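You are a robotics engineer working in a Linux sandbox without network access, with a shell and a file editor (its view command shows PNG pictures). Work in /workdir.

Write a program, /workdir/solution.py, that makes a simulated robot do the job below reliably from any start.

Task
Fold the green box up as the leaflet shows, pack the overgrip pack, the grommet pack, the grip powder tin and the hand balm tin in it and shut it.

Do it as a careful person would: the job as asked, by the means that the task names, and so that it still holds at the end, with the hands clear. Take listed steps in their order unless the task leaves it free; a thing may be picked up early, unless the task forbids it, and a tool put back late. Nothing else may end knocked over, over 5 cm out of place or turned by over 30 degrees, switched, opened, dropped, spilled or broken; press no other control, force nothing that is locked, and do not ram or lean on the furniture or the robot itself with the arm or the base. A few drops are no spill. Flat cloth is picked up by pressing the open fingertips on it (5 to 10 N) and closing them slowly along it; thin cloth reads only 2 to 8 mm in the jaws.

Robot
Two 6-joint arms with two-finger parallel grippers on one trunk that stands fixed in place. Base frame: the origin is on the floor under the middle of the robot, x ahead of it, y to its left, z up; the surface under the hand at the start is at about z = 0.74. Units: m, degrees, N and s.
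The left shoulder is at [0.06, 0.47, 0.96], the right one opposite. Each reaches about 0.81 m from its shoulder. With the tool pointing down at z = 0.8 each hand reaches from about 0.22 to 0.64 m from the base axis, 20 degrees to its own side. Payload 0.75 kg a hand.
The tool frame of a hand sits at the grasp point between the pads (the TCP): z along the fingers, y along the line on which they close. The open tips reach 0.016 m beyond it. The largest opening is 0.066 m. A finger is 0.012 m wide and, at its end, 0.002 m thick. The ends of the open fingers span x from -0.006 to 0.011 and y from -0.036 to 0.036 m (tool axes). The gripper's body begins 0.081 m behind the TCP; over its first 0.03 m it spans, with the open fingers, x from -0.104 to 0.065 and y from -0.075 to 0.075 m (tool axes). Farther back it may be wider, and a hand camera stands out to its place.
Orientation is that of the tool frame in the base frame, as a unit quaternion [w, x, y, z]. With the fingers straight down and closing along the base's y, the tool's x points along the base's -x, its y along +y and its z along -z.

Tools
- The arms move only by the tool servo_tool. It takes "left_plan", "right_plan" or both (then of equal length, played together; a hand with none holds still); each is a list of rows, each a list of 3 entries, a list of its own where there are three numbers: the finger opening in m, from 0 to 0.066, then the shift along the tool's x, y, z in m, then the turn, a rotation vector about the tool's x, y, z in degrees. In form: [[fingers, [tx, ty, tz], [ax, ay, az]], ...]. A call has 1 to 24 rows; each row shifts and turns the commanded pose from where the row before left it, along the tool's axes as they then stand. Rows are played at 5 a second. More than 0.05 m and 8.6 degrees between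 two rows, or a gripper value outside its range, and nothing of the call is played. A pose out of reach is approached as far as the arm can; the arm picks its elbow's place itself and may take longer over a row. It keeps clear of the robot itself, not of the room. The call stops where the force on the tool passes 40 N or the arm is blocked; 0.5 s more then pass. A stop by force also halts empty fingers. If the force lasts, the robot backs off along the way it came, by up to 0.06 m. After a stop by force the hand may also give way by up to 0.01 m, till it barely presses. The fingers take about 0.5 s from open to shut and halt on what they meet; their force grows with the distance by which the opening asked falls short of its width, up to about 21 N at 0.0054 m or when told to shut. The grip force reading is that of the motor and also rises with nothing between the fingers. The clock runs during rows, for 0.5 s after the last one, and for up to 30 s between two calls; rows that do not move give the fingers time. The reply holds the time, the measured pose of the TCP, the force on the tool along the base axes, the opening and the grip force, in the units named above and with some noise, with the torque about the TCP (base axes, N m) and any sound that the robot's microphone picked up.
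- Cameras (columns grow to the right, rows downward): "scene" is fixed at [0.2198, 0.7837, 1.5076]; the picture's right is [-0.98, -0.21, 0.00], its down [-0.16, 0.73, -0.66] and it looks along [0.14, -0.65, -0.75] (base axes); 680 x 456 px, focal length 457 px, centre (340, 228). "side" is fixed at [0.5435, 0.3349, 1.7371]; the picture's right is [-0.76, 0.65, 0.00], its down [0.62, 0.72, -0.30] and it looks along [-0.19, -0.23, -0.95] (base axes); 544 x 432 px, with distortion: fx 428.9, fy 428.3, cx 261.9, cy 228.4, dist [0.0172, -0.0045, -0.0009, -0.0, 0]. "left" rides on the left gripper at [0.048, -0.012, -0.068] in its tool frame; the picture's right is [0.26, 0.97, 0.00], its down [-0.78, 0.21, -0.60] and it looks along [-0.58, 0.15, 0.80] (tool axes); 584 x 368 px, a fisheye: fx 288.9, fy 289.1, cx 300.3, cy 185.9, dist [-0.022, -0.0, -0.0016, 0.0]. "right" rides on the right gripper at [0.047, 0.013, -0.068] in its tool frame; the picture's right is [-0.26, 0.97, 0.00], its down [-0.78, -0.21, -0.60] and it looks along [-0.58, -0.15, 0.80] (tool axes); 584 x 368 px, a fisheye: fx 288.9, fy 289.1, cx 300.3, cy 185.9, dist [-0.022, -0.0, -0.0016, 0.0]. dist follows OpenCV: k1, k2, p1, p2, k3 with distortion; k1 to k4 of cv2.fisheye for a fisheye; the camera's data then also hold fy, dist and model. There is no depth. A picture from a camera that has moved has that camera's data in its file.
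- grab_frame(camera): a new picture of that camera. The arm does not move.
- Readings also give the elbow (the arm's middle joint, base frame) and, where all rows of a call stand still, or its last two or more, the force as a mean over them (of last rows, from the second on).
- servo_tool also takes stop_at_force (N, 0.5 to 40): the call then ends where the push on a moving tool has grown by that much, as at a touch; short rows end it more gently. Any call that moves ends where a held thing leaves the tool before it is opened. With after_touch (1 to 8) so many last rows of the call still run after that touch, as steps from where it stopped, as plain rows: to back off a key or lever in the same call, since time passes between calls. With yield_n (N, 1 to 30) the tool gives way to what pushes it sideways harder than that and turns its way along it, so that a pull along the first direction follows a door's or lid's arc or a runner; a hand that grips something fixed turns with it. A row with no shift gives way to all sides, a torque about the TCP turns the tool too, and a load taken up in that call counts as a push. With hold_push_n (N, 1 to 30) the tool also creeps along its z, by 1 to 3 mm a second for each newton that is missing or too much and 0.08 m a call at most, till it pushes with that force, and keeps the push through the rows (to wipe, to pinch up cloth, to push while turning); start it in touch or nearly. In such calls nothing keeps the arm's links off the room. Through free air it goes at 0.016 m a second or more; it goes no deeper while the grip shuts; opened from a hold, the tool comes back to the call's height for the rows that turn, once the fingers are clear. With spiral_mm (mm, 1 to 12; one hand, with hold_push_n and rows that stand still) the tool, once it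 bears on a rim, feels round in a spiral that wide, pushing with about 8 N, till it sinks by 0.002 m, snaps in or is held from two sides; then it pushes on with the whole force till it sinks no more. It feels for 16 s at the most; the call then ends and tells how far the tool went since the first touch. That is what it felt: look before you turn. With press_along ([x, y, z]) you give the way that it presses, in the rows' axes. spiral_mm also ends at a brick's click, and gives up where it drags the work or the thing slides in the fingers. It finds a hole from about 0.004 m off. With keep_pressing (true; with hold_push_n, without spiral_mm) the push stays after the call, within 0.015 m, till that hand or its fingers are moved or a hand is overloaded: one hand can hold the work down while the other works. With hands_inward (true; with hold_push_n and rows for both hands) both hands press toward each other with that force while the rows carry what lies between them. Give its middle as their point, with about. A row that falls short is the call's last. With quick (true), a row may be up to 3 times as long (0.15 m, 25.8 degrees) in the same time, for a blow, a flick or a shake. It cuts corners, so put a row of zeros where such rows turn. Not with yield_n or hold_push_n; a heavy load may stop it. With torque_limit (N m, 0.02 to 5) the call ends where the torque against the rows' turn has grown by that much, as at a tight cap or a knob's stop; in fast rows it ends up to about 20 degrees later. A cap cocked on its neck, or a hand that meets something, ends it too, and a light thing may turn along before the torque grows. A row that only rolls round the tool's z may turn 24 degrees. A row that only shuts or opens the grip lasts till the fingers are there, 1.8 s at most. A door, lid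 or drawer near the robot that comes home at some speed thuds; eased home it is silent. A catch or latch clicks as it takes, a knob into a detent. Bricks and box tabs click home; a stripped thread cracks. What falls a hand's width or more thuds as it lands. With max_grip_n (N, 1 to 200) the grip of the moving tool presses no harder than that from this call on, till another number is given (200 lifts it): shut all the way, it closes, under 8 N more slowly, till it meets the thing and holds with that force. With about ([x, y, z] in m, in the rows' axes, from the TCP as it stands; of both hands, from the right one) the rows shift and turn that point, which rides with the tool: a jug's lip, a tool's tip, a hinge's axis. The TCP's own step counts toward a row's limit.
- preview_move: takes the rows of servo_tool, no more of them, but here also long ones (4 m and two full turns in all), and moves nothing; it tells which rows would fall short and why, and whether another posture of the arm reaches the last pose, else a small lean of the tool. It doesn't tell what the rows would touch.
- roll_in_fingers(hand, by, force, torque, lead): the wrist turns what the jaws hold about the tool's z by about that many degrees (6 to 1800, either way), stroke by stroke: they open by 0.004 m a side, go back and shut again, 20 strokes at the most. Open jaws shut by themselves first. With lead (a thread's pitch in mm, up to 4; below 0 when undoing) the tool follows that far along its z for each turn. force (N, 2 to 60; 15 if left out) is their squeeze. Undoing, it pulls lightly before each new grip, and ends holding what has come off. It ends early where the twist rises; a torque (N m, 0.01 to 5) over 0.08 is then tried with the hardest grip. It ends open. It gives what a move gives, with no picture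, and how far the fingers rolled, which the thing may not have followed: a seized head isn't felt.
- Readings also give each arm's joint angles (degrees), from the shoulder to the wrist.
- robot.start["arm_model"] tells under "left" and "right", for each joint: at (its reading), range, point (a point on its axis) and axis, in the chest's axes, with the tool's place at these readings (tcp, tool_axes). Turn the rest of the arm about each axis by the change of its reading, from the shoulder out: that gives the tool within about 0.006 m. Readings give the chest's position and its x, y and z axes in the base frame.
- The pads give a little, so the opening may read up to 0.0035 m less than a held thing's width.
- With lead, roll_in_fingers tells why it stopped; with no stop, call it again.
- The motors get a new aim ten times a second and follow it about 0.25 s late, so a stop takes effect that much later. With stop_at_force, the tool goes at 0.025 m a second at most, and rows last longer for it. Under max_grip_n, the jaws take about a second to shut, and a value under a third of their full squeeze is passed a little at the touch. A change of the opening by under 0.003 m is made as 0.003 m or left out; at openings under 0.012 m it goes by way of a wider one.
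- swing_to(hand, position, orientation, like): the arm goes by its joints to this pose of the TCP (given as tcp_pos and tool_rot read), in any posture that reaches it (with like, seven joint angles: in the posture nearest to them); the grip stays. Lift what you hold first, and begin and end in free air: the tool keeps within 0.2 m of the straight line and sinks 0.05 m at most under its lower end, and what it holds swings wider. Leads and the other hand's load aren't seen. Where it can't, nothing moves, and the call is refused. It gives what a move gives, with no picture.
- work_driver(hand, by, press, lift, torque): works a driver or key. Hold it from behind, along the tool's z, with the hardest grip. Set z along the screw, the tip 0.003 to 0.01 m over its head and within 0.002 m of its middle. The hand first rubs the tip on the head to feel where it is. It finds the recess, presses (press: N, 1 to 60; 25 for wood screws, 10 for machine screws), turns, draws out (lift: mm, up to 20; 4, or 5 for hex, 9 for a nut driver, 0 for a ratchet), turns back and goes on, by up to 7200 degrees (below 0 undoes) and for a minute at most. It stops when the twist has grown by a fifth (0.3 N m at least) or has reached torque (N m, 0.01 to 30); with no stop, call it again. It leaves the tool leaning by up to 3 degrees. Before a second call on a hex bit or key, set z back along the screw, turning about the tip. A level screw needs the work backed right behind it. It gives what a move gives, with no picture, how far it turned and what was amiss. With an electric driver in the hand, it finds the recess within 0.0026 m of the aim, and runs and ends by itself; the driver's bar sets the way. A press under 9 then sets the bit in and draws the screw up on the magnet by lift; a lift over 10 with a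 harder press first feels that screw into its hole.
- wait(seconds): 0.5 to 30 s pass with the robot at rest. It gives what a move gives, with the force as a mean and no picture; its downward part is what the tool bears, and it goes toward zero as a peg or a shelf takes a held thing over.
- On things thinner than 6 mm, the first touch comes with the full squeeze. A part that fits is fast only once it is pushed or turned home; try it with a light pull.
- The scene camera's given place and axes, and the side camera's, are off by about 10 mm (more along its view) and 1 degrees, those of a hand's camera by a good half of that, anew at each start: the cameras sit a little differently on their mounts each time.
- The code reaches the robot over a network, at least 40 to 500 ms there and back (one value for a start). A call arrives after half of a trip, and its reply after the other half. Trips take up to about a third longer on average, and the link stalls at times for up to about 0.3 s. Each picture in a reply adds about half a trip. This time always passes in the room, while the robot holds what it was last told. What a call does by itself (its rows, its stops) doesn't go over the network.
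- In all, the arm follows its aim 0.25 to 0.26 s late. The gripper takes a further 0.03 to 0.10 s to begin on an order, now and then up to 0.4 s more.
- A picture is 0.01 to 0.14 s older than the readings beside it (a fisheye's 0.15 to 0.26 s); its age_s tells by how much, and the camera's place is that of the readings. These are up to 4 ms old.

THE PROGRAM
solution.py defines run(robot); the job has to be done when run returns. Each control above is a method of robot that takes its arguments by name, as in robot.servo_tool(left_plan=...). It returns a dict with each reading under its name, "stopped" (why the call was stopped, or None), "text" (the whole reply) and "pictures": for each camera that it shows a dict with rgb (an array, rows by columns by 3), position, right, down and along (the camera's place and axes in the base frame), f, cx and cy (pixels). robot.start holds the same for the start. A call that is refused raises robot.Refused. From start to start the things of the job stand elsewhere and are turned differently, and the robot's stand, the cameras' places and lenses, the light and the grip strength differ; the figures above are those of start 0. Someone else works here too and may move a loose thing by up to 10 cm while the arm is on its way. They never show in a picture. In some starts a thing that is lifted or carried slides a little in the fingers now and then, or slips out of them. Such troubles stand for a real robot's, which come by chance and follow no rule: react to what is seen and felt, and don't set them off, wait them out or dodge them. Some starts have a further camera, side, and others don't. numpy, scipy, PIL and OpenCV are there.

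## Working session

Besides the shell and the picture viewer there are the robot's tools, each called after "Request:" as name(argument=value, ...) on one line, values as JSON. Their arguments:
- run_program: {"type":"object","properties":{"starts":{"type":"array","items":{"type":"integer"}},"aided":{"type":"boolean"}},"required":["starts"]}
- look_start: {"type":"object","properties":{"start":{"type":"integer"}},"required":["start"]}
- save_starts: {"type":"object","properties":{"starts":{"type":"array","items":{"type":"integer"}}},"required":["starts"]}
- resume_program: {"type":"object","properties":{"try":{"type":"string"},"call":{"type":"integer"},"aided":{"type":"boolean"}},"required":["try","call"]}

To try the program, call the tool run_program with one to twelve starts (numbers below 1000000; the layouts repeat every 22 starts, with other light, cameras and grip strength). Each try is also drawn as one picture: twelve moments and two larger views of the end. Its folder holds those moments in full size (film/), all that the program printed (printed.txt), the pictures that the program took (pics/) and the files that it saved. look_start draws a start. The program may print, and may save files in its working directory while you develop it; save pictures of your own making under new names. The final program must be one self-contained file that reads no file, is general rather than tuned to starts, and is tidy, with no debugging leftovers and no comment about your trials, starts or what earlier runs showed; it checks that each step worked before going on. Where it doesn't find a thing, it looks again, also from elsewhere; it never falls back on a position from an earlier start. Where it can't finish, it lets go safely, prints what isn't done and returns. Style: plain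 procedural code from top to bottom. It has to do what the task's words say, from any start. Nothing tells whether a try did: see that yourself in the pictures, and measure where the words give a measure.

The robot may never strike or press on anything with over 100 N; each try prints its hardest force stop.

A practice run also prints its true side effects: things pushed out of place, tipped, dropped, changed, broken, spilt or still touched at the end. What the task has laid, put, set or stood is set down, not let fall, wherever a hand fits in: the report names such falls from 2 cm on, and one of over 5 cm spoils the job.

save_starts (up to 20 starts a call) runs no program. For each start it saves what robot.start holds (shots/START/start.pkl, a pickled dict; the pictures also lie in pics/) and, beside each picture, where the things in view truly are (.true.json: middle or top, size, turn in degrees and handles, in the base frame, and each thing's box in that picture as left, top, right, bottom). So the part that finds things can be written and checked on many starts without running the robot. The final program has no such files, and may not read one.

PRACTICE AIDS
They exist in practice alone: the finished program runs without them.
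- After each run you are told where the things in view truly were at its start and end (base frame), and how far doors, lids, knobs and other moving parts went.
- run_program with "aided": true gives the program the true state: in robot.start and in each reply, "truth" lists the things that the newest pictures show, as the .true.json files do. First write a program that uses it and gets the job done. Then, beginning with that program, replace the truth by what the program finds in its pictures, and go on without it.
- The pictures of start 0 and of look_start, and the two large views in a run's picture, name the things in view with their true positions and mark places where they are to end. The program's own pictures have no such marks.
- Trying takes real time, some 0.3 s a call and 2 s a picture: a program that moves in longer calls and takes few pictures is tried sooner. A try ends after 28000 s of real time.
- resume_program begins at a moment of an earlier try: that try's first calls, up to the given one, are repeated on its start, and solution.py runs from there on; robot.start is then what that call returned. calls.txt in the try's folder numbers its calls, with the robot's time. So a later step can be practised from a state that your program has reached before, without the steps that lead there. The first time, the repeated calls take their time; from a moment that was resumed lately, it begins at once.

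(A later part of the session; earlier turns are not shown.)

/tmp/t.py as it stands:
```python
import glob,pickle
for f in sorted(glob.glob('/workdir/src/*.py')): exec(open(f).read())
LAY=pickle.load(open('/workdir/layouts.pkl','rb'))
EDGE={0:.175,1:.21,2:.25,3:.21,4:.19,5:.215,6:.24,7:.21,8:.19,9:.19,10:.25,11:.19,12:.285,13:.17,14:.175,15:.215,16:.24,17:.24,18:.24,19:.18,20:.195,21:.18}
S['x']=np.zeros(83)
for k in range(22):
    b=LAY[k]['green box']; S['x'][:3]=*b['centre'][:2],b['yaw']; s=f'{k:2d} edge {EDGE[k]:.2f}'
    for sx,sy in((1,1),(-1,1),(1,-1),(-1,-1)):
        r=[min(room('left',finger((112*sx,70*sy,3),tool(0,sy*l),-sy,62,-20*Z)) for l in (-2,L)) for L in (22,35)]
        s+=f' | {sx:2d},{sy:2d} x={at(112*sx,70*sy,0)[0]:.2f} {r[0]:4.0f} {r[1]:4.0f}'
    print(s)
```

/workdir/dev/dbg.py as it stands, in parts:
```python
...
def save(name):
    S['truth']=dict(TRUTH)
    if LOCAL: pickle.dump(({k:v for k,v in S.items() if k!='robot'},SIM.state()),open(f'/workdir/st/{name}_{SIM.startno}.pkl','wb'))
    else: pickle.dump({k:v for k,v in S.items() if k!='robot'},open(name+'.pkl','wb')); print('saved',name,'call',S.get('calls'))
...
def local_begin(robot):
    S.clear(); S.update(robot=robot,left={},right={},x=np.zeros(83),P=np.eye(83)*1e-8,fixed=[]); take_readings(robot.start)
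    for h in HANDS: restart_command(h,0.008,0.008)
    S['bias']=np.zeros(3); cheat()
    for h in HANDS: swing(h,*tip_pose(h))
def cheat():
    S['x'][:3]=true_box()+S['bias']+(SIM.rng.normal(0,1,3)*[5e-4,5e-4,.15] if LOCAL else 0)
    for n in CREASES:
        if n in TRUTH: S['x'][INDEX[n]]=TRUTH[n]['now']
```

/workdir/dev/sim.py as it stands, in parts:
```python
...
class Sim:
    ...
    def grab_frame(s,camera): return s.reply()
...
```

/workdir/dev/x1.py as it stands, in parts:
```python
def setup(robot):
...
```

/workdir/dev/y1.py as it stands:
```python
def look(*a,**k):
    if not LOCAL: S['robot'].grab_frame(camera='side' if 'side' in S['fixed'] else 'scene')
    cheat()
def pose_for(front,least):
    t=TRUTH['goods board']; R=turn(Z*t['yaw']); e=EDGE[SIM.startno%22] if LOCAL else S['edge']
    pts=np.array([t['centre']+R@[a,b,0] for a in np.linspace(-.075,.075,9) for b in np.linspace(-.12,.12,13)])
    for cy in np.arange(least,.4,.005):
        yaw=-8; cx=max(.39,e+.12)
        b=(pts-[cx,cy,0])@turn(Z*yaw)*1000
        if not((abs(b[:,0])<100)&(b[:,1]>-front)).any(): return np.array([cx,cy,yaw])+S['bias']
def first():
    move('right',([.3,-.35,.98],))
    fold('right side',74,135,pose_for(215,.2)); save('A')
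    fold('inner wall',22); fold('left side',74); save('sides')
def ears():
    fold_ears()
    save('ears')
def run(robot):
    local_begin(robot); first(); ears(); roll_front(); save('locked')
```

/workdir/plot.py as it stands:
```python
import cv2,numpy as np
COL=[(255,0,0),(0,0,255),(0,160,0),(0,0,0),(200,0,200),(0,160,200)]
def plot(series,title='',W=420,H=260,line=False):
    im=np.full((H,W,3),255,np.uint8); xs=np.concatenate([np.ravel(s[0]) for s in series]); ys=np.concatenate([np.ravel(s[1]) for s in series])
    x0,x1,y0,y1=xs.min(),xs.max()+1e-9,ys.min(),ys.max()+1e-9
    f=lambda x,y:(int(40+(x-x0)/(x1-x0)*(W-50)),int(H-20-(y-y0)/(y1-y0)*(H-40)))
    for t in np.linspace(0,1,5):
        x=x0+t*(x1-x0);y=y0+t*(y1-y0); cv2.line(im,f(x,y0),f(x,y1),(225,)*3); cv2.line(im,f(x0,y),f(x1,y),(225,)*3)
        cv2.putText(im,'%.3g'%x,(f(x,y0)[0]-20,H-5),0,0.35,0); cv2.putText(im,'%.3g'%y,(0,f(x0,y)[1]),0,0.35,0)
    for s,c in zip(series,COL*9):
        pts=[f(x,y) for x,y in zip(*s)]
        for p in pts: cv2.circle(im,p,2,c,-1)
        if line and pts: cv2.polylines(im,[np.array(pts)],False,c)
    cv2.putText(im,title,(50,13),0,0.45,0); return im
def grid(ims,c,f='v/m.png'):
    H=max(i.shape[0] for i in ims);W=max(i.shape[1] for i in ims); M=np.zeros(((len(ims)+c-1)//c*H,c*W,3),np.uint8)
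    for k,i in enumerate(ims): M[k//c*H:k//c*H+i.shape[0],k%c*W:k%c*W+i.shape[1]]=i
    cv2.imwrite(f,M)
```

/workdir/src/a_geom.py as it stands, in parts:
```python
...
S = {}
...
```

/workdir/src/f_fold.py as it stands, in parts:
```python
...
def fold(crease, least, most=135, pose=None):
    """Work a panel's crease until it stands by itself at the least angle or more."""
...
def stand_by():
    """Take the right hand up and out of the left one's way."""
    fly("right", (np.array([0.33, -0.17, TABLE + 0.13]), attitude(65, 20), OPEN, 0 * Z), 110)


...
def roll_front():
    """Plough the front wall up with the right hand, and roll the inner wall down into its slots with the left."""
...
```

```bash
cd /workdir && cat dev/sim.py lsim.py dev/t.py; ls st runs | head -100
```

```text
"""Local stand-in for the robot (dev only). Needs the src functions in the namespace (exec'ed by lsim.py)."""
import mujoco, pickle
from scipy.spatial.transform import Rotation as Rot
LAY=pickle.load(open('/workdir/layouts.pkl','rb'))
EDGE={0:.175,1:.21,2:.25,3:.21,4:.19,5:.215,6:.24,7:.21,8:.19,9:.19,10:.25,11:.19,12:.285,13:.17,14:.175,15:.215,16:.24,17:.24,18:.24,19:.18,20:.195,21:.18}
ITEM={'overgrip pack':(.45,.2,.7),'grommet pack':(.1,.35,.8),'grip powder tin':(.9,.8,.1),'hand balm tin':(.95,.95,.95)}
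def fs(v): return ' '.join('%.6g'%x for x in np.ravel(v))
class Refused(Exception): pass
class Sim:
    Refused=Refused
    def __init__(s,start,k=None,mu=None,err=1.0,pose=None):
        rng=s.rng=np.random.default_rng(start); L=LAY[start%22]; s.startno=start
        s.k=k=k or rng.uniform(.125,.195); s.mu=mu=mu or rng.uniform(.3,.42)
        s.kp=np.degrees(np.array([2.6,4.8,5.4,2.0,2.3,.6]))*np.exp(rng.normal(0,.12,6)); fr=np.radians(STICK)*s.kp*np.exp(rng.normal(0,.1,6))
        s.sag=SAG*(1+rng.normal(0,.03,6)); s.fr=fr
        assets=''; body=''; act=''; eq=''
        def fing(sg):
            v=[]
            for t in(0,95):
                for x in(-.8-.365*t,8.8+.2*t):
                    for y in(.101*t+.15,2.4+.427*t): v.append([x,sg*y,15.3-t])
            return np.array(v)/1000
        for sg in(1,-1): assets+=f'<mesh name="f{sg}" vertex="{fs(fing(sg))}"/>'
        for h in HANDS:
            def J(i,ax): return f'<joint name="{h}{i}" axis="{fs(ax)}" frictionloss="{fr[i]}" solreffriction=".004 1" solimpfriction=".999 .9999 .001" damping="{s.kp[i]*.09}" armature="{[.1,.4,.4,.14,.05,.02][i]}"/>'
            own='contype="2" conaffinity="5"' if h=='left' else 'contype="4" conaffinity="3"'
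            e=np.array([sin(CRANK),0,cos(CRANK)])*UPPER
            def box(n,lo,hi): lo,hi=np.array(lo)/1000,np.array(hi)/1000; return f'<geom name="{h} {n}" type="box" pos="{fs((lo+hi)/2)}" size="{fs((hi-lo)/2)}" mass=".1" {own} rgba=".35 .35 .38 1"/>'
            F=''.join(f'<body gravcomp="1"><joint name="{h}f{sg}" type="slide" axis="0 {sg} 0" range="0 .0335" armature=".24" damping="60"/><geom name="{h} finger{sg}" type="mesh" mesh="f{sg}" mass=".08" {own} rgba="{".5 .3 .3" if sg>0 else ".3 .3 .5"} 1"/><geom name="{h} finger pad{sg}" type="box" pos=".004 {sg*.0008} .0053" size=".0048 .0008 .0098" mass="0" {own}/></body>' for sg in(1,-1))
            body+=f'''<body pos="{fs(SHOULDER[h])}" gravcomp="1">{J(0,Z)}<geom type="sphere" size=".04" mass=".5" {own} rgba=".3 .3 .3 1"/><body gravcomp="1">{J(1,Y)}<geom name="{h} upper" type="capsule" fromto="0 0 0 {fs(e)}" size=".03" mass=".8" {own} rgba=".3 .3 .3 1"/>
<body pos="{fs(e)}" gravcomp="1">{J(2,Y)}<geom name="{h} fore" type="capsule" fromto="0 0 0 0 0 {FORE}" size=".033" mass=".5" {own} rgba=".3 .3 .3 1"/><body pos="0 0 {FORE}" gravcomp="1">{J(3,Z)}<geom size=".02" mass=".1" {own}/><body gravcomp="1">{J(4,Y)}<geom name="{h} wrist" type="capsule" fromto="0 0 0 0 0 .04" size=".033" mass=".1" {own} rgba=".3 .3 .3 1"/>
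<body name="{h}" pos="0 0 {WRIST}" gravcomp="1">{J(5,Z)}{box("palm",[-35,-52,-135],[35,52,-81])}{box("d405",[-104,-23,-125],[-35,23,-81])}{box("fisheye",[30,-29,-95],[65,29,-62])}{F}</body></body></body></body></body></body>'''
            act+=''.join(f'<position joint="{h}{i}" kp="{s.kp[i]}"/>' for i in range(6))+f'<position joint="{h}f1" kp="{4*21/.0054}" forcerange="-42 42"/>'
            eq+=f'<joint joint1="{h}f1" joint2="{h}f-1" solref=".004 1" solimp=".999 .9999 .001"/>'
        def panel(n):
            nonlocal assets
            par,pt,ax,o=PANELS[n]; pp=np.array(PANELS[par][1] if par else (0,0)); o=np.array(o,float)-pt
            if n=='inner wall': o[:,1]=np.maximum(o[:,1],-51)
            area=cv2.contourArea(np.float32(o))*1e-6
            g=f'name="{n}" mass="{area*.45}" priority="1" friction="{mu} .002 .0001" condim="3" solref=".005 1" solimp=".99 .999 .001" rgba=".2 .6 .35 1" conaffinity="7"'
            if len(o)==4 and abs(area*1e6-np.prod(np.ptp(o,axis=0)))<1: G=f'<geom type="box" pos="{fs(np.r_[o.mean(0),0]/1000)}" size="{fs(np.r_[np.ptp(o,axis=0),3]/2000)}" {g}/>'
            else: assets+=f'<mesh name="{n}" vertex="{fs([np.r_[p,z]/1000 for p in o for z in(-1.5,1.5)])}"/>'; G=f'<geom type="mesh" mesh="{n}" {g}/>'
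            kids=''.join(panel(c) for c in PANELS if PANELS[c][0]==n)
            if not par: return G+kids
            return f'<body name="{n}" pos="{fs(np.r_[np.array(pt)-pp,0]/1000)}"><joint name="{n}" axis="{fs(ax)}" range="-.3 3.1" solreflimit=".005 1" solimplimit=".99 .999 .001" armature="2e-5" damping=".004"/>{G}{kids}</body>'
        b=L['green box']; pose=pose or (*b['centre'][:2],b['yaw'])
        body+=f'<body name="floor" pos="{pose[0]} {pose[1]} .7415" euler="0 0 {np.radians(pose[2])}"><freejoint name="box"/>{panel("floor")}</body>'
        for n,c in ITEM.items():
            t=L[n]; sz=np.array(t['size'])/2
            body+=f'<body name="{n}" pos="{fs(t["centre"])}" euler="0 0 {np.radians(t["yaw"])}"><freejoint name="{n}"/><geom name="{n}" type="{"cylinder" if "tin" in n else "box"}" size="{fs(sz[1:] if "tin" in n else sz)}" mass=".03" friction=".6" condim="4" rgba="{fs(c)} 1" conaffinity="7"/></body>'
        t=L['goods board']; e=EDGE[start%22]
        body+=f'<geom name="board" type="box" pos="{fs(t["centre"][:2])} .744" size=".075 .12 .004" euler="0 0 {np.radians(t["yaw"])}" rgba=".55 .33 .15 1" conaffinity="7"/><geom name="table" type="box" pos="{e+.4} 0 .69" size=".4 .9 .05" friction=".8" rgba=".85 .75 .55 1" conaffinity="7"/><geom name="platform" type="box" pos="-.03 0 .795" size=".2 .7 .035" rgba=".2 .2 .22 1" conaffinity="7"/>'
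        s.xml=f'<mujoco><compiler angle="radian"/><option timestep=".002" cone="elliptic" impratio="20" integrator="implicitfast" noslip_iterations="3"/><default><geom solref=".005 1" solimp=".99 .999 .001"/></default><asset>{assets}</asset><worldbody>{body}</worldbody><actuator>{act}</actuator><equality>{eq}</equality></mujoco>'
        m=s.m=mujoco.MjModel.from_xml_string(s.xml); d=s.d=mujoco.MjData(m)
        s.cj=np.array([m.joint(n).id for n in CREASES]); s.cq=m.jnt_qposadr[s.cj]
        ln={'front wall':172,'wall top':167,'inner wall':167,'back wall':172,'lid':165,'lid flap':155}
        s.M=np.array([k/146*ln.get(n,48 if 'ear' in n else 130 if 'wing' in n else 146) for n in CREASES])*rng.uniform(.95,1.05,14); s.top=np.full(14,12.); m.jnt_stiffness[s.cj]=s.M/.21
        s.rest=np.zeros(14); s.locked=False; s.notes={}; s.film=[]; s.sound=[]; s.hardest=0
        s.qa={h:m.joint(h+'0').qposadr[0] for h in HANDS}; s.off={h:rng.normal(0,1,6)*[.07,.07,.1,.2,.15,.3]*err for h in HANDS}
        s.cmd={}; s.qc={}; s.g={}; s.gc={}; s.lag={}; s.gmax=42*rng.uniform(.85,1.15)
        for h,p in zip(HANDS,([.34,.10,1.04],[.325,-.14,1.04])):
            s.cmd[h]=(np.array(p),DOWN.copy()); s.lag[h]=s.qc[h]=q=inverse(h,*s.cmd[h]); s.g[h]=s.gc[h]=OPEN
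            d.qpos[s.qa[h]:s.qa[h]+8]=np.r_[np.radians(q+s.sag*weight_on(q)*.7),.033,.033]
        m.actuator_forcerange[[6,13]]=-s.gmax,s.gmax
        s.run(.5); s.start=s.reply()
    def angles(s): return np.degrees(s.d.qpos[s.cq])
    def run(s,T,goal=None):
        m,d=s.m,s.d; n=int(round(T/.02)); q0=dict(s.qc); sag={}
        for h in HANDS:
            w=weight_on(s.qc[h])+[0,1.2,0,0,0,0]; sag[h]=s.sag*w
            if hasattr(s,'F'): w=w+.8*np.degrees(jacobian(s.qc[h])[:3].T@s.F[h])
            m.dof_frictionloss[m.joint(h+'1').dofadr[0]]=s.fr[1]+np.radians(RUB[1]*abs(w[1]))*s.kp[1]
        for i in range(n):
            for j,h in enumerate(HANDS):
                if goal and h in goal: s.qc[h]=q0[h]+(goal[h]-q0[h])*(i+1)/n
                s.lag[h]=s.lag[h]+(s.qc[h]-s.lag[h])*.2; s.gc[h]+=np.clip(s.g[h]-s.gc[h],-.0026,.0026)
                d.ctrl[7*j:7*j+6]=np.radians(s.lag[h]+sag[h]); d.ctrl[7*j+6]=s.gc[h]/2
            mujoco.mj_step(m,d,10); a=s.angles()
            s.rest=np.maximum(s.rest,.58*(a-12)); s.rest+=np.maximum(0,.667*(a-12)-s.rest)*.02/4
            s.top=np.maximum(s.top,a); m.jnt_stiffness[s.cj[3*s.locked:]]=(s.M*(1+s.top/600)/np.radians(s.top-.58*(s.top-12)))[3*s.locked:]
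            if not s.locked and abs(a[:3].sum()-270)<4 and abs(a[0]-90)<6: s.locked=True; s.sound.append('click'); s.rest[:3]=90; m.jnt_stiffness[s.cj[:3]]=3
            m.qpos_spring[s.cq]=np.radians(s.rest)
        s.watch()
    def contacts(s):
        out={}; f=np.zeros(6)
        for i in range(s.d.ncon):
            c=s.d.contact[i]; mujoco.mj_contactForce(s.m,s.d,i,f); a,b=[s.m.geom(g).name.replace(' pad','') for g in c.geom]
            w=c.frame.reshape(3,3).T@f[:3]
            if a>b: a,b,w=b,a,-w
            out[a,b]=out.get((a,b),0)+w
        return out
    def watch(s):
        s.F={h:np.zeros(3) for h in HANDS}
        for (a,b),w in s.contacts().items():
            n=np.linalg.norm(w); ab=a+'/'+b
            for h in HANDS: s.F[h]+=w*(b.startswith(h+' finger')-a.startswith(h+' finger'))
            arm=[x.split()[0] in HANDS and x not in PANELS for x in(a,b)]
            if n>.02 and (all(arm) or any(x in ab for x in('palm','d405','fisheye','wrist','fore','upper','platform')) or 'board' in ab and not any(x in ab for x in ITEM)): s.notes[ab]=max(s.notes.get(ab,0),round(n,1))
        s.hardest=max(s.hardest,*[np.linalg.norm(f) for f in s.F.values()])
    def read_force(s,h):
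        q=np.degrees(s.d.qpos[s.qa[h]:s.qa[h]+6]); j=7*HANDS.index(h)
        return -np.linalg.pinv(np.degrees(jacobian(q)[:3]).T)@s.d.actuator_force[j:j+6]
    def reply(s,stopped=None):
        r={'t':s.d.time,'stopped':stopped,'text':' '.join(s.sound),'pictures':{}}
        if s.sound: r['sound']=s.sound
        s.sound=[]
        for j,(h,side) in enumerate(zip(HANDS,(-1,1))):
            q=np.degrees(s.d.qpos[s.qa[h]:s.qa[h]+6])+s.off[h]; p,R=forward(h,q)
            r.update({h+'_joint angles':np.insert(q*[side,1,1,side,1,side],2,0).round(1),h+'_tcp_pos':p,h+'_opening':s.d.qpos[s.qa[h]+6:s.qa[h]+8].sum(),h+'_contact_force':s.read_force(h),h+'_mean force':s.read_force(h),h+'_finger_force':round(abs(s.d.actuator_force[7*j+6])/2,1)})
        R=s.d.body('floor').xmat.reshape(3,3)
        r['truth']=[dict(name='green box',centre=s.d.body('floor').xpos.copy(),yaw=round(atan(R[1,0],R[0,0]),1),tilt=round(np.degrees(np.arccos(min(1,R[2,2])))))]+[dict(name='green box '+n,now=a) for n,a in zip(CREASES,s.angles())]
        for n in ITEM: R=s.d.body(n).xmat.reshape(3,3); r['truth'].append(dict(name=n,centre=s.d.body(n).xpos.copy(),yaw=atan(R[1,0],R[0,0])))
        r['truth'].append(LAY[s.startno%22]['goods board'])
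        return r
    def servo_tool(s,left_plan=None,right_plan=None,max_grip_n=None,stop_at_force=None):
        plans={h:p for h,p in zip(HANDS,(left_plan,right_plan)) if p}; stopped=None; jit={h:s.rng.normal(0,1,6)*([4e-4]*3+[.15]*3) for h in HANDS}
        for h in plans:
            if max_grip_n: s.m.actuator_forcerange[7*HANDS.index(h)+6]=-min(s.gmax,2*max_grip_n),s.gmax
        for i in range(len(list(plans.values())[0])):
            goal={}
            for h,plan in plans.items():
                g,sh,tu=plan[i]; p,R=s.cmd[h]; s.cmd[h]=(p+R@sh,R@turn(tu)); q=inverse(h,s.cmd[h][0]+jit[h][:3],turn(jit[h][3:])@s.cmd[h][1])
                goal[h]=np.clip(q,[-175,-104,12,-175,-105,-175],[175,70,178,175,126,175])-s.off[h]
                if g<=0: s.g[h]=-.006
                elif abs(g-s.g[h])>=.0015: s.g[h]=min(OPEN,s.g[h]+np.sign(g-s.g[h])*max(.003,abs(g-s.g[h])))
            s.run(.2,goal)
            if max(np.linalg.norm(s.F[h]) for h in plans)>40: 
                stopped='force'
                for h in plans: q=np.degrees(s.d.qpos[s.qa[h]:s.qa[h]+6]); s.qc[h]=q; s.cmd[h]=forward(h,q+s.off[h])
                break
        s.run(.8); return s.reply(stopped)
    def swing_to(s,hand,position,orientation):
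        s.cmd[hand]=(np.array(position),Rot.from_quat(np.roll(orientation,-1)).as_matrix()); s.run(1.5,{hand:inverse(hand,*s.cmd[hand])-s.off[hand]}); s.run(.8); return s.reply()
    def wait(s,seconds): s.run(seconds); return s.reply()
    def grab_frame(s,camera): return s.reply()
    def state(s): return pickle.dumps({k:v for k,v in s.__dict__.items() if k!='film'})
    def restore(s,b): s.__dict__.update(pickle.loads(b))
    def view(s,az,el,span=.36,at_=(0,0,.05),W=320,H=240,tag=''):
        b=s.d.body('floor'); R=b.xmat.reshape(3,3); R=turn(Z*atan(R[1,0],R[0,0])); c=b.xpos+R@at_
        f=-R@[cos(az)*cos(el),sin(az)*cos(el),sin(el)]; r=R@[-sin(az),cos(az),0]; dn=np.cross(f,r); D=.9
        u,v=np.meshgrid((np.arange(W)-W/2)/W*span/D,(np.arange(H)-H/2)/W*span/D); vec=unit(f+u[...,None]*r+v[...,None]*dn)
        gid=np.zeros(W*H,np.int32); dist=np.zeros(W*H); nor=np.zeros(W*H*3); s.m.geom_group[[s.m.geom(n).id for n in('platform','left upper','right upper','left fore','right fore')]]=3
        mujoco.mj_multiRay(s.m,s.d,c-f*D,vec.ravel(),np.array([1,1,1,0,0,0],np.uint8),1,-1,gid,dist,nor,W*H,5.)
        nor=nor.reshape(-1,3); sh=.55+.55*(nor@unit(-f*.6-dn*.7+r*.35)); im=np.where(gid[:,None]<0,1,s.m.geom_rgba[gid,:3]*sh[:,None]).reshape(H,W,3); g=gid.reshape(H,W)
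        im[(g!=np.roll(g,1,0))|(g!=np.roll(g,1,1))]*=.45
        im=np.ascontiguousarray(np.clip(im[...,::-1]*255,0,255)).astype(np.uint8); cv2.putText(im,tag,(3,13),0,.45,(0,0,200),1); return im
"""python lsim.py exp.py[,more.py] start [start...] : runs the experiment's run() in the local sim"""
import glob,sys,time,os
os.environ['OMP_NUM_THREADS']=os.environ['OPENBLAS_NUM_THREADS']='1'
for f in sorted(glob.glob('/workdir/src/*.py'))+['dev/dbg.py','dev/sim.py']+sys.argv[1].split(','): exec(compile(open(f).read(),f,'exec'))
from plot import grid
LOCAL=True
def shot(tag,*views,**k):
    if os.environ.get('V'):
        for v in views or [(-60,30)]: SIM.film.append(SIM.view(*v,tag=tag,**k))
for n in sys.argv[2:]:
    t=time.time(); SIM=Sim(int(n),**eval(os.environ.get('P','{}'))); print(f'--- start {n} k={SIM.k:.2f} mu={SIM.mu:.2f}')
    try: run(Counting(SIM))
    except RuntimeError as e: print('ERROR',e)
    print(f'sim {SIM.d.time:.0f}s real {time.time()-t:.0f}s hardest {SIM.hardest:.0f}',SIM.notes or '')
    if SIM.film: grid(SIM.film,int(os.environ['V']))
def trace(n=1):
    global play
    orig=SIM.run; c=[0]
    def run(T,goal=None):
        orig(T,goal); c[0]+=1
        if goal and c[0]%n==0 and any(np.linalg.norm(f)>.3 for f in SIM.F.values()):
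            r=SIM.reply(); TRUTH.update(truth_of(r)); take_readings(r); tell(vs(in_box(tip_pose('left')[0])),'left')
    SIM.run=run
runs:
003_start0
004_start1
005_start1
005_start20
006_start1
007_start1
008_start1
009_start1
010_start1
011_start1
012_start1
013_start1
014_start1
015_start1
016_start1
017_start1
018_start1
019_start1
020_start1
021_start1
021_start12
022_start1
023_start1
024_start1
025_start1
026_start1
027_start1
028_start1
029_start1
030_start1
031_start1
032_start1
033_start1
034_start0
034_start2
035_start0
035_start2

st:
A_0.pkl
ears_0.pkl
fric.pkl
locked_0.pkl
sides_0.pkl
sides_1.pkl
sides_2.pkl
t_0.pkl
t_10.pkl
t_2.pkl
t_3.pkl
t_4.pkl
t_6.pkl
t_7.pkl
t_8.pkl
u_0.pkl
u_10.pkl
u_2.pkl
u_3.pkl
u_4.pkl
u_6.pkl
u_7.pkl
u_8.pkl
```

View /workdir/start0/pics/000_scene.png

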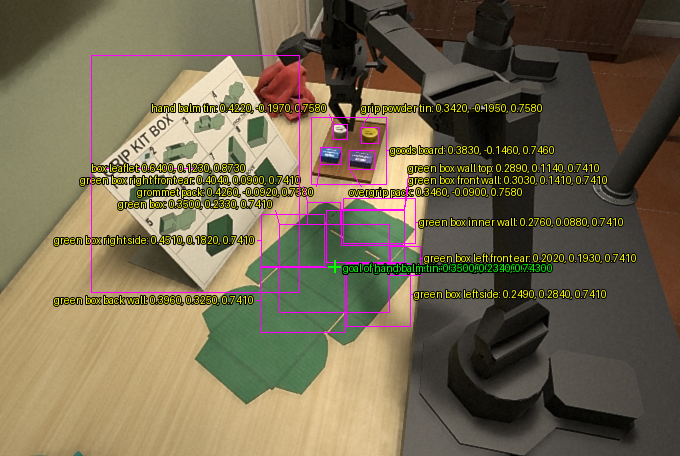

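```bash
cd /workdir && python - <<'E'
s=open('dev/y1.py').read()
s=s.replace("fold('inner wall',22); fold('left side',74); save('sides')","fold('left side',74); save('sides')")
open('dev/y1.py','w').write(s)
E
cat > dev/y2.py <<'E'
def run(robot):
    local_begin(robot); first(); ears(); fold('inner wall',22); save('inner'); roll_front(); stand_by(); save('locked')
E
(python lsim.py dev/y1.py,dev/y2.py 0 > /tmp/a.txt &  python lsim.py dev/y1.py,dev/y2.py 1 > /tmp/b.txt; wait); cut -c1-170 /tmp/a.txt | tail -60; grep -v "ear [0-9]" /tmp/b.txt | cut -c1-150 | tail -40
```

```text
--- start 0 k=0.17 mu=0.33
[23] rocked: RS=13 x=348 y=235 yaw=-27 |l miss -0,1,-1 g53/8 |floor/L-1:23  
[28] rest:   
[42] rocked: RS=51 x=343 y=238 |l miss 1,0,-0 g55/1 |L1/RS:8 floor/L-1:18  
[47] rest: RS=25  
[60] upright: RS=103 x=339 y=240 |l miss 2,-1,-0 g10/2 |L1/RS:4 floor/L-1:16  
[72] bent: RS=131 RFE=-2 RBE=-2 x=347 y=237 |l miss 0,0,0 g3/19 |L1/RS:23 L-1/RS:17 floor/RFE:10 floor/RBE:10 F/RFE:5 B/RBE:6  
[80] rest: RS=77 RFE=-0 RBE=-0 x=387 y=202 yaw=-9  
[93] rocked: LS=50 |l miss -3,-0,0 g55/0 |floor/L1:24 L-1/LS:12  
[98] rest: LS=23  
[109] rocked: LS=78 |l miss -1,1,-1 g49/9 |floor/L1:29 L-1/LS:4  
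[114] rest: LS=41 y=201  
[127] upright: LS=106 |l miss -3,0,-0 g10/2 |floor/L1:24 L-1/LS:5  
[139] bent: LS=136 LFE=-5 LBE=-5 y=199 |l miss -0,-0,0 g4/19 |L1/LS:17 L-1/LS:22 floor/LFE:35 floor/LBE:38 F/LFE:12 B/LBE:14  
[144] rest: LS=81 LFE=-0 LBE=-0 x=388  
[152] ear 15: LS=87 LBE=14 |l miss -2,1,1 g40/3 |B/L1:31 LBE/L-1:1  
[155] ear 46: LBE=44 |l miss -1,0,1 g18/2 |B/L1:23 LBE/L-1:1  
[157] ear 77: LS=91 LBE=79 |l miss 1,1,0 g25/1 |B/L1:17 LBE/L-1:3 B/LBE:1  
[159] ear 108: LS=89 LBE=98 |l miss 3,3,-1 g34/0 |B/L1:16 LBE/L-1:2  
[168] rest: LS=81 LBE=56 y=192 yaw=-7  
[177] ear 15: RS=84 RFE=11 |l miss 4,-1,0 g40/1 |L1/RFE:1 F/L-1:17  
[179] ear 46: RFE=40 |l miss 3,-0,0 g19/1 |L1/RFE:1 F/L-1:18  
[182] ear 77: RS=92 RFE=77 |l miss 0,-2,-1 g24/1 |L1/RFE:4 F/L-1:15 F/RFE:1  
[184] ear 108: RS=85 RFE=101 |l miss -2,-3,-1 g34/0 |L1/RFE:1 F/L-1:16  
[192] rest: RS=77 RFE=57 y=199  
[203] ear 15: LS=86 LFE=14 |l miss -2,1,1 g40/2 |L1/LFE:1 F/L-1:25  
[205] ear 46: LFE=46 |l miss -1,1,1 g18/2 |L1/LFE:1 F/L-1:22  
[208] ear 77: LS=91 LFE=84 y=198 |l miss 2,-1,-0 g25/0 |L1/LFE:3 F/L-1:14 F/LFE:1  
[210] ear 108: LS=88 LFE=101 y=200 |l miss 2,-1,-1 g34/0 |L1/LFE:2 F/L-1:12  
[218] rest: LS=81 LFE=58 x=386 y=207  
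[227] ear 15: RS=84 RBE=10 |l miss 3,0,0 g40/2 |B/L1:16 L-1/RBE:1  
[230] ear 46: RBE=40 x=385 |l miss 2,-1,0 g18/1 |B/L1:18 L-1/RBE:1  
[232] ear 77: RS=91 RBE=79 |l miss 1,1,-1 g24/1 |B/L1:17 L-1/RBE:4 B/RBE:1  
[234] ear 108: RS=84 RBE=104 |l miss -1,3,-1 g34/0 |B/L1:17 L-1/RBE:1  
[243] rest: RS=77 RBE=59 y=200 yaw=-8  
[257] rocked:  |l miss -1,-2,-1 g53/9 |F/L1:24  
[262] rest:   
[275] rocked: T=8 y=202 |l miss -1,-2,-1 g53/9 |F/L1:24  
[280] rest:   
[294] rocked: T=44 I=11 y=204 |l miss -2,-4,0 g55/0 |F/L1:19 I/L-1:10  
[299] rest: T=20 I=-0  
[310] rocked: T=62 I=11 |l miss 1,0,-0 g51/4 |F/L1:23 I/L-1:5  
[315] rest: T=31 I=-0  
[329] (-160, 12, 28): F=6 T=54 I=8 |r miss 1,-2,-1 g-2/15 |floor/L-1:27 I/R1:4  
[331] (-142, 30, 33): F=19 |r miss 2,-2,-2 g-2/15 |floor/L-1:27 I/R1:2  
[334] (-124, 54, 40): F=37 T=45 I=3 LS=73 RS=71 LFE=66 RFE=64 |r miss 1,-4,-5 g-2/15 |floor/L-1:26 I/R1:4  
[336] (-100, 70, 45): F=59 RS=69 LFE=78 RFE=76 |r miss 2,-3,-2 g-2/16 |floor/L1:1 floor/L-1:26 I/R1:3 F/LFE:1 F/RFE:1  
[337] (-78, 75, 45): F=74 T=48 I=5 LFE=84 RFE=84 |r miss 2,-1,-1 g-2/16 |floor/L1:1 floor/L-1:26 I/R1:3 F/LFE:1 F/RFE:1  
[339] (-62, 72, 45): F=85 LS=81 RS=77 LFE=89 RFE=93 |r miss 2,-1,1 g-2/15 |floor/L1:1 floor/L-1:25 I/R1:5 LFE/T:1 I/RFE:2  
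[341] (-50, 63, 45, 6): F=89 T=71 I=9 LS=89 RS=89 RFE=90 |r miss 3,-1,-0 g-2/16 |floor/L1:2 floor/L-1:24 I/R1:5 I/R-1:3 LFE/T:1 RFE/T:2  
[347] both: F=87 T=90 I=11 |l miss -0,-1,0 g56/0 |I/L1:6 F/LFE:1 F/RFE:1 LFE/T:2 RFE/T:3  
[351] (-42, 44, 50, 5): T=93 I=21 LS=90 RS=90 y=203 |l miss -0,0,-0 g50/0 |I/L1:6 LFE/T:2 RFE/T:2 I/LFE:2 I/RFE:2  
[353] (-42, 38, 36, 5): F=89 I=28 y=201 |l miss -0,-3,1 g37/4 |I/L1:6 F/L-1:5 F/LFE:1 F/RFE:1 LFE/T:5 RFE/T:5  
[354] (-50, 25, 27, 4): I=55 y=203 |l miss -0,-2,1 g27/4 |I/L1:6 F/L-1:5 F/LFE:1 F/RFE:1 LFE/T:6 RFE/T:6  
[356] (-60, 18, 17): I=72 y=205 |l miss 2,1,2 g18/5 |I/L1:6 F/L-1:4 F/LFE:1 F/RFE:1 LFE/T:5 RFE/T:5  
[357] (-67, 15, 9): T=90 I=90 |l miss -0,-0,1 g10/2 |I/L1:2 F/L-1:2 F/LFE:1 F/RFE:1 LFE/T:1 RFE/T:1  [['click']]
[359] (-73, 15, 0):  |l miss -0,-0,1 g9/19 |I/L1:19 F/L-1:19 F/LFE:1 F/RFE:1 LFE/T:1 RFE/T:1 I/LFE:3 I/RFE:4  
[361] rolled:   
sim 364s real 61s hardest 37 
[41] rocked: RS=64 x=369 |l miss 2,3,-2 g53/3 |L1/RS:8 floor/L-1:19  
[46] rest: RS=33 y=32  
[59] upright: RS=104 x=364 |l miss 2,1,-1 g11/2 |L1/RS:4 floor/L-1:14  
[71] bent: RS=136 RFE=-5 RBE=-5 x=370 |l miss -0,1,1 g4/21 |L1/RS:25 L-1/RS:19 floor/RFE:42 floor/RBE:44 F/RFE:14 B/RBE:16  
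[82] rest: RS=81 RFE=-0 RBE=-0 x=389 y=200 yaw=-8  
[95] rocked: LS=19 |l miss -3,0,-2 g53/7 |floor/L1:18  
[100] rest:   
[112] rocked: LS=63 x=391 |l miss -4,1,-1 g52/4 |floor/L1:19 L-1/LS:5  
[117] rest: LS=31  
[130] upright: LS=105 |l miss -4,1,-1 g10/3 |floor/L1:17 L-1/LS:3  
[141] bent: LS=136 LFE=-5 LBE=-5 x=390 y=198 |l miss -0,-1,-0 g4/21 |L1/LS:19 L-1/LS:23 floor/LFE:40 floor/LBE:43 F/LFE:14 B/LBE:16  
[147] rest: LS=81 LFE=-0 LBE=-0  
[170] rest: LS=81 LBE=57 x=390 y=185  
[194] rest: RS=81 RFE=56 y=193 yaw=-7  
[221] rest: LS=81 LFE=58 x=392 y=214 yaw=-8  
[245] rest: RS=81 RBE=57 y=207  
[259] rocked: y=209 |l miss -2,0,-2 g53/7 |F/L1:20  
[264] rest:   
[278] rocked: T=11 y=210 |l miss -1,0,-2 g53/7 |F/L1:20  
[283] rest:   
[296] rocked: T=47 I=11 y=213 yaw=-10 |l miss -2,-1,-1 g54/0 |F/L1:16 I/L-1:8  
[301] rest: T=22 I=-0  
[312] rocked: T=62 I=11 |l miss -0,2,-1 g50/3 |F/L1:20 I/L-1:4  
[317] rest: T=31 I=-0  
[331] (-160, 12, 28): F=3 T=54 I=8 |r miss 2,-2,-1 g-2/15 |floor/L1:6 floor/L-1:19 I/R1:4  
[333] (-142, 30, 33): F=15 |r miss 3,-2,-3 g-2/15 |floor/L1:6 floor/L-1:19 I/R1:3  
[336] (-124, 54, 40): F=35 T=47 I=4 LS=73 RS=72 LFE=64 RFE=63 |r miss 2,-3,-4 g-2/15 |floor/L1:6 floor/L-1:18 I/R1:5  
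[338] (-100, 70, 45): F=59 T=43 LS=71 RS=71 LFE=78 RFE=77 |r miss 2,-3,-3 g-2/16 |floor/L1:7 floor/L-1:18 I/R1:3 F/LFE:1 F/RFE:1  
[339] (-78, 75, 45): F=76 T=45 LS=73 RS=73 LFE=85 RFE=85 |r miss 2,-2,-2 g-2/16 |floor/L1:7 floor/L-1:18 I/R1:3 F/LFE:1 F/RFE:1  
[341] (-62, 72, 45): F=90 T=43 LS=80 RS=79 LFE=97 RFE=97 |r miss 2,-0,0 g-2/15 |floor/L1:7 floor/L-1:17 I/R1:6 I/LFE:2 I/RFE:2  
[343] (-50, 63, 45, 6): F=92 T=49 I=-3 RS=81 LFE=101 RFE=101 x=394 y=218 yaw=-11 |r miss 3,-2,9 g-2/15 |floor/L-1:23 I/L-1:18 I/R1:20 I/R-1:13 F/LFE:3
[349] both: F=81 T=84 I=21 LS=89 RS=89 LFE=89 RFE=89 x=401 y=214 yaw=-19 |l miss -1,-1,1 g56/0 |I/L1:5 I/R1:1 I/R-1:2 F/LFE:1 F/RFE:1 I/LFE:4 I/RFE:4 
[353] (-42, 44, 50, 5): F=84 I=32 y=213 |l miss -1,-0,-1 g50/0 |I/L1:5 F/LFE:1 F/RFE:1 I/LFE:2 I/RFE:2  
[355] (-42, 38, 36, 5): F=90 T=89 I=30 |l miss -0,-5,2 g37/4 |I/L1:5 F/L-1:5 F/LFE:3 F/RFE:1 LFE/T:2 RFE/T:1  
[356] (-50, 25, 27, 4): T=94 I=52 LS=90 RS=90 y=216 |l miss -0,-4,4 g27/4 |I/L1:7 F/L-1:6 F/LFE:1 F/RFE:1 LFE/T:4 RFE/T:4  
[358] (-60, 18, 17): I=73 yaw=-17 |l miss 1,-1,4 g18/5 |I/L1:7 F/L-1:4 F/LFE:1 F/RFE:1 LFE/T:4 RFE/T:4  
[359] (-67, 15, 9): T=90 I=90 x=397 yaw=-14 |l miss 2,-0,2 g10/4 |I/L1:5 F/L-1:4 F/LFE:1 F/RFE:1 RFE/T:1 I/LFE:1 I/RFE:1  [['click']]
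[361] (-73, 15, 0): x=391 y=213 yaw=-10 |l miss 2,0,2 g9/21 |I/L1:21 F/L-1:21 F/LFE:1 F/RFE:1 RFE/T:1 I/LFE:4 I/RFE:4  
[363] rolled:   
sim 366s real 62s hardest 33 
```

```bash
cd /workdir && cat > dev/r1.py <<'E'
def look():
    for c in S['fixed']+['left']: S['robot'].grab_frame(camera=c)
    cheat()
def run(robot):
    setup(robot); first(); ears(); fold('inner wall',22); save('inner'); roll_front(); stand_by(); save('locked')
E
./mk dev/y1.py dev/x1.py dev/r1.py
```

```text
(no output)
```

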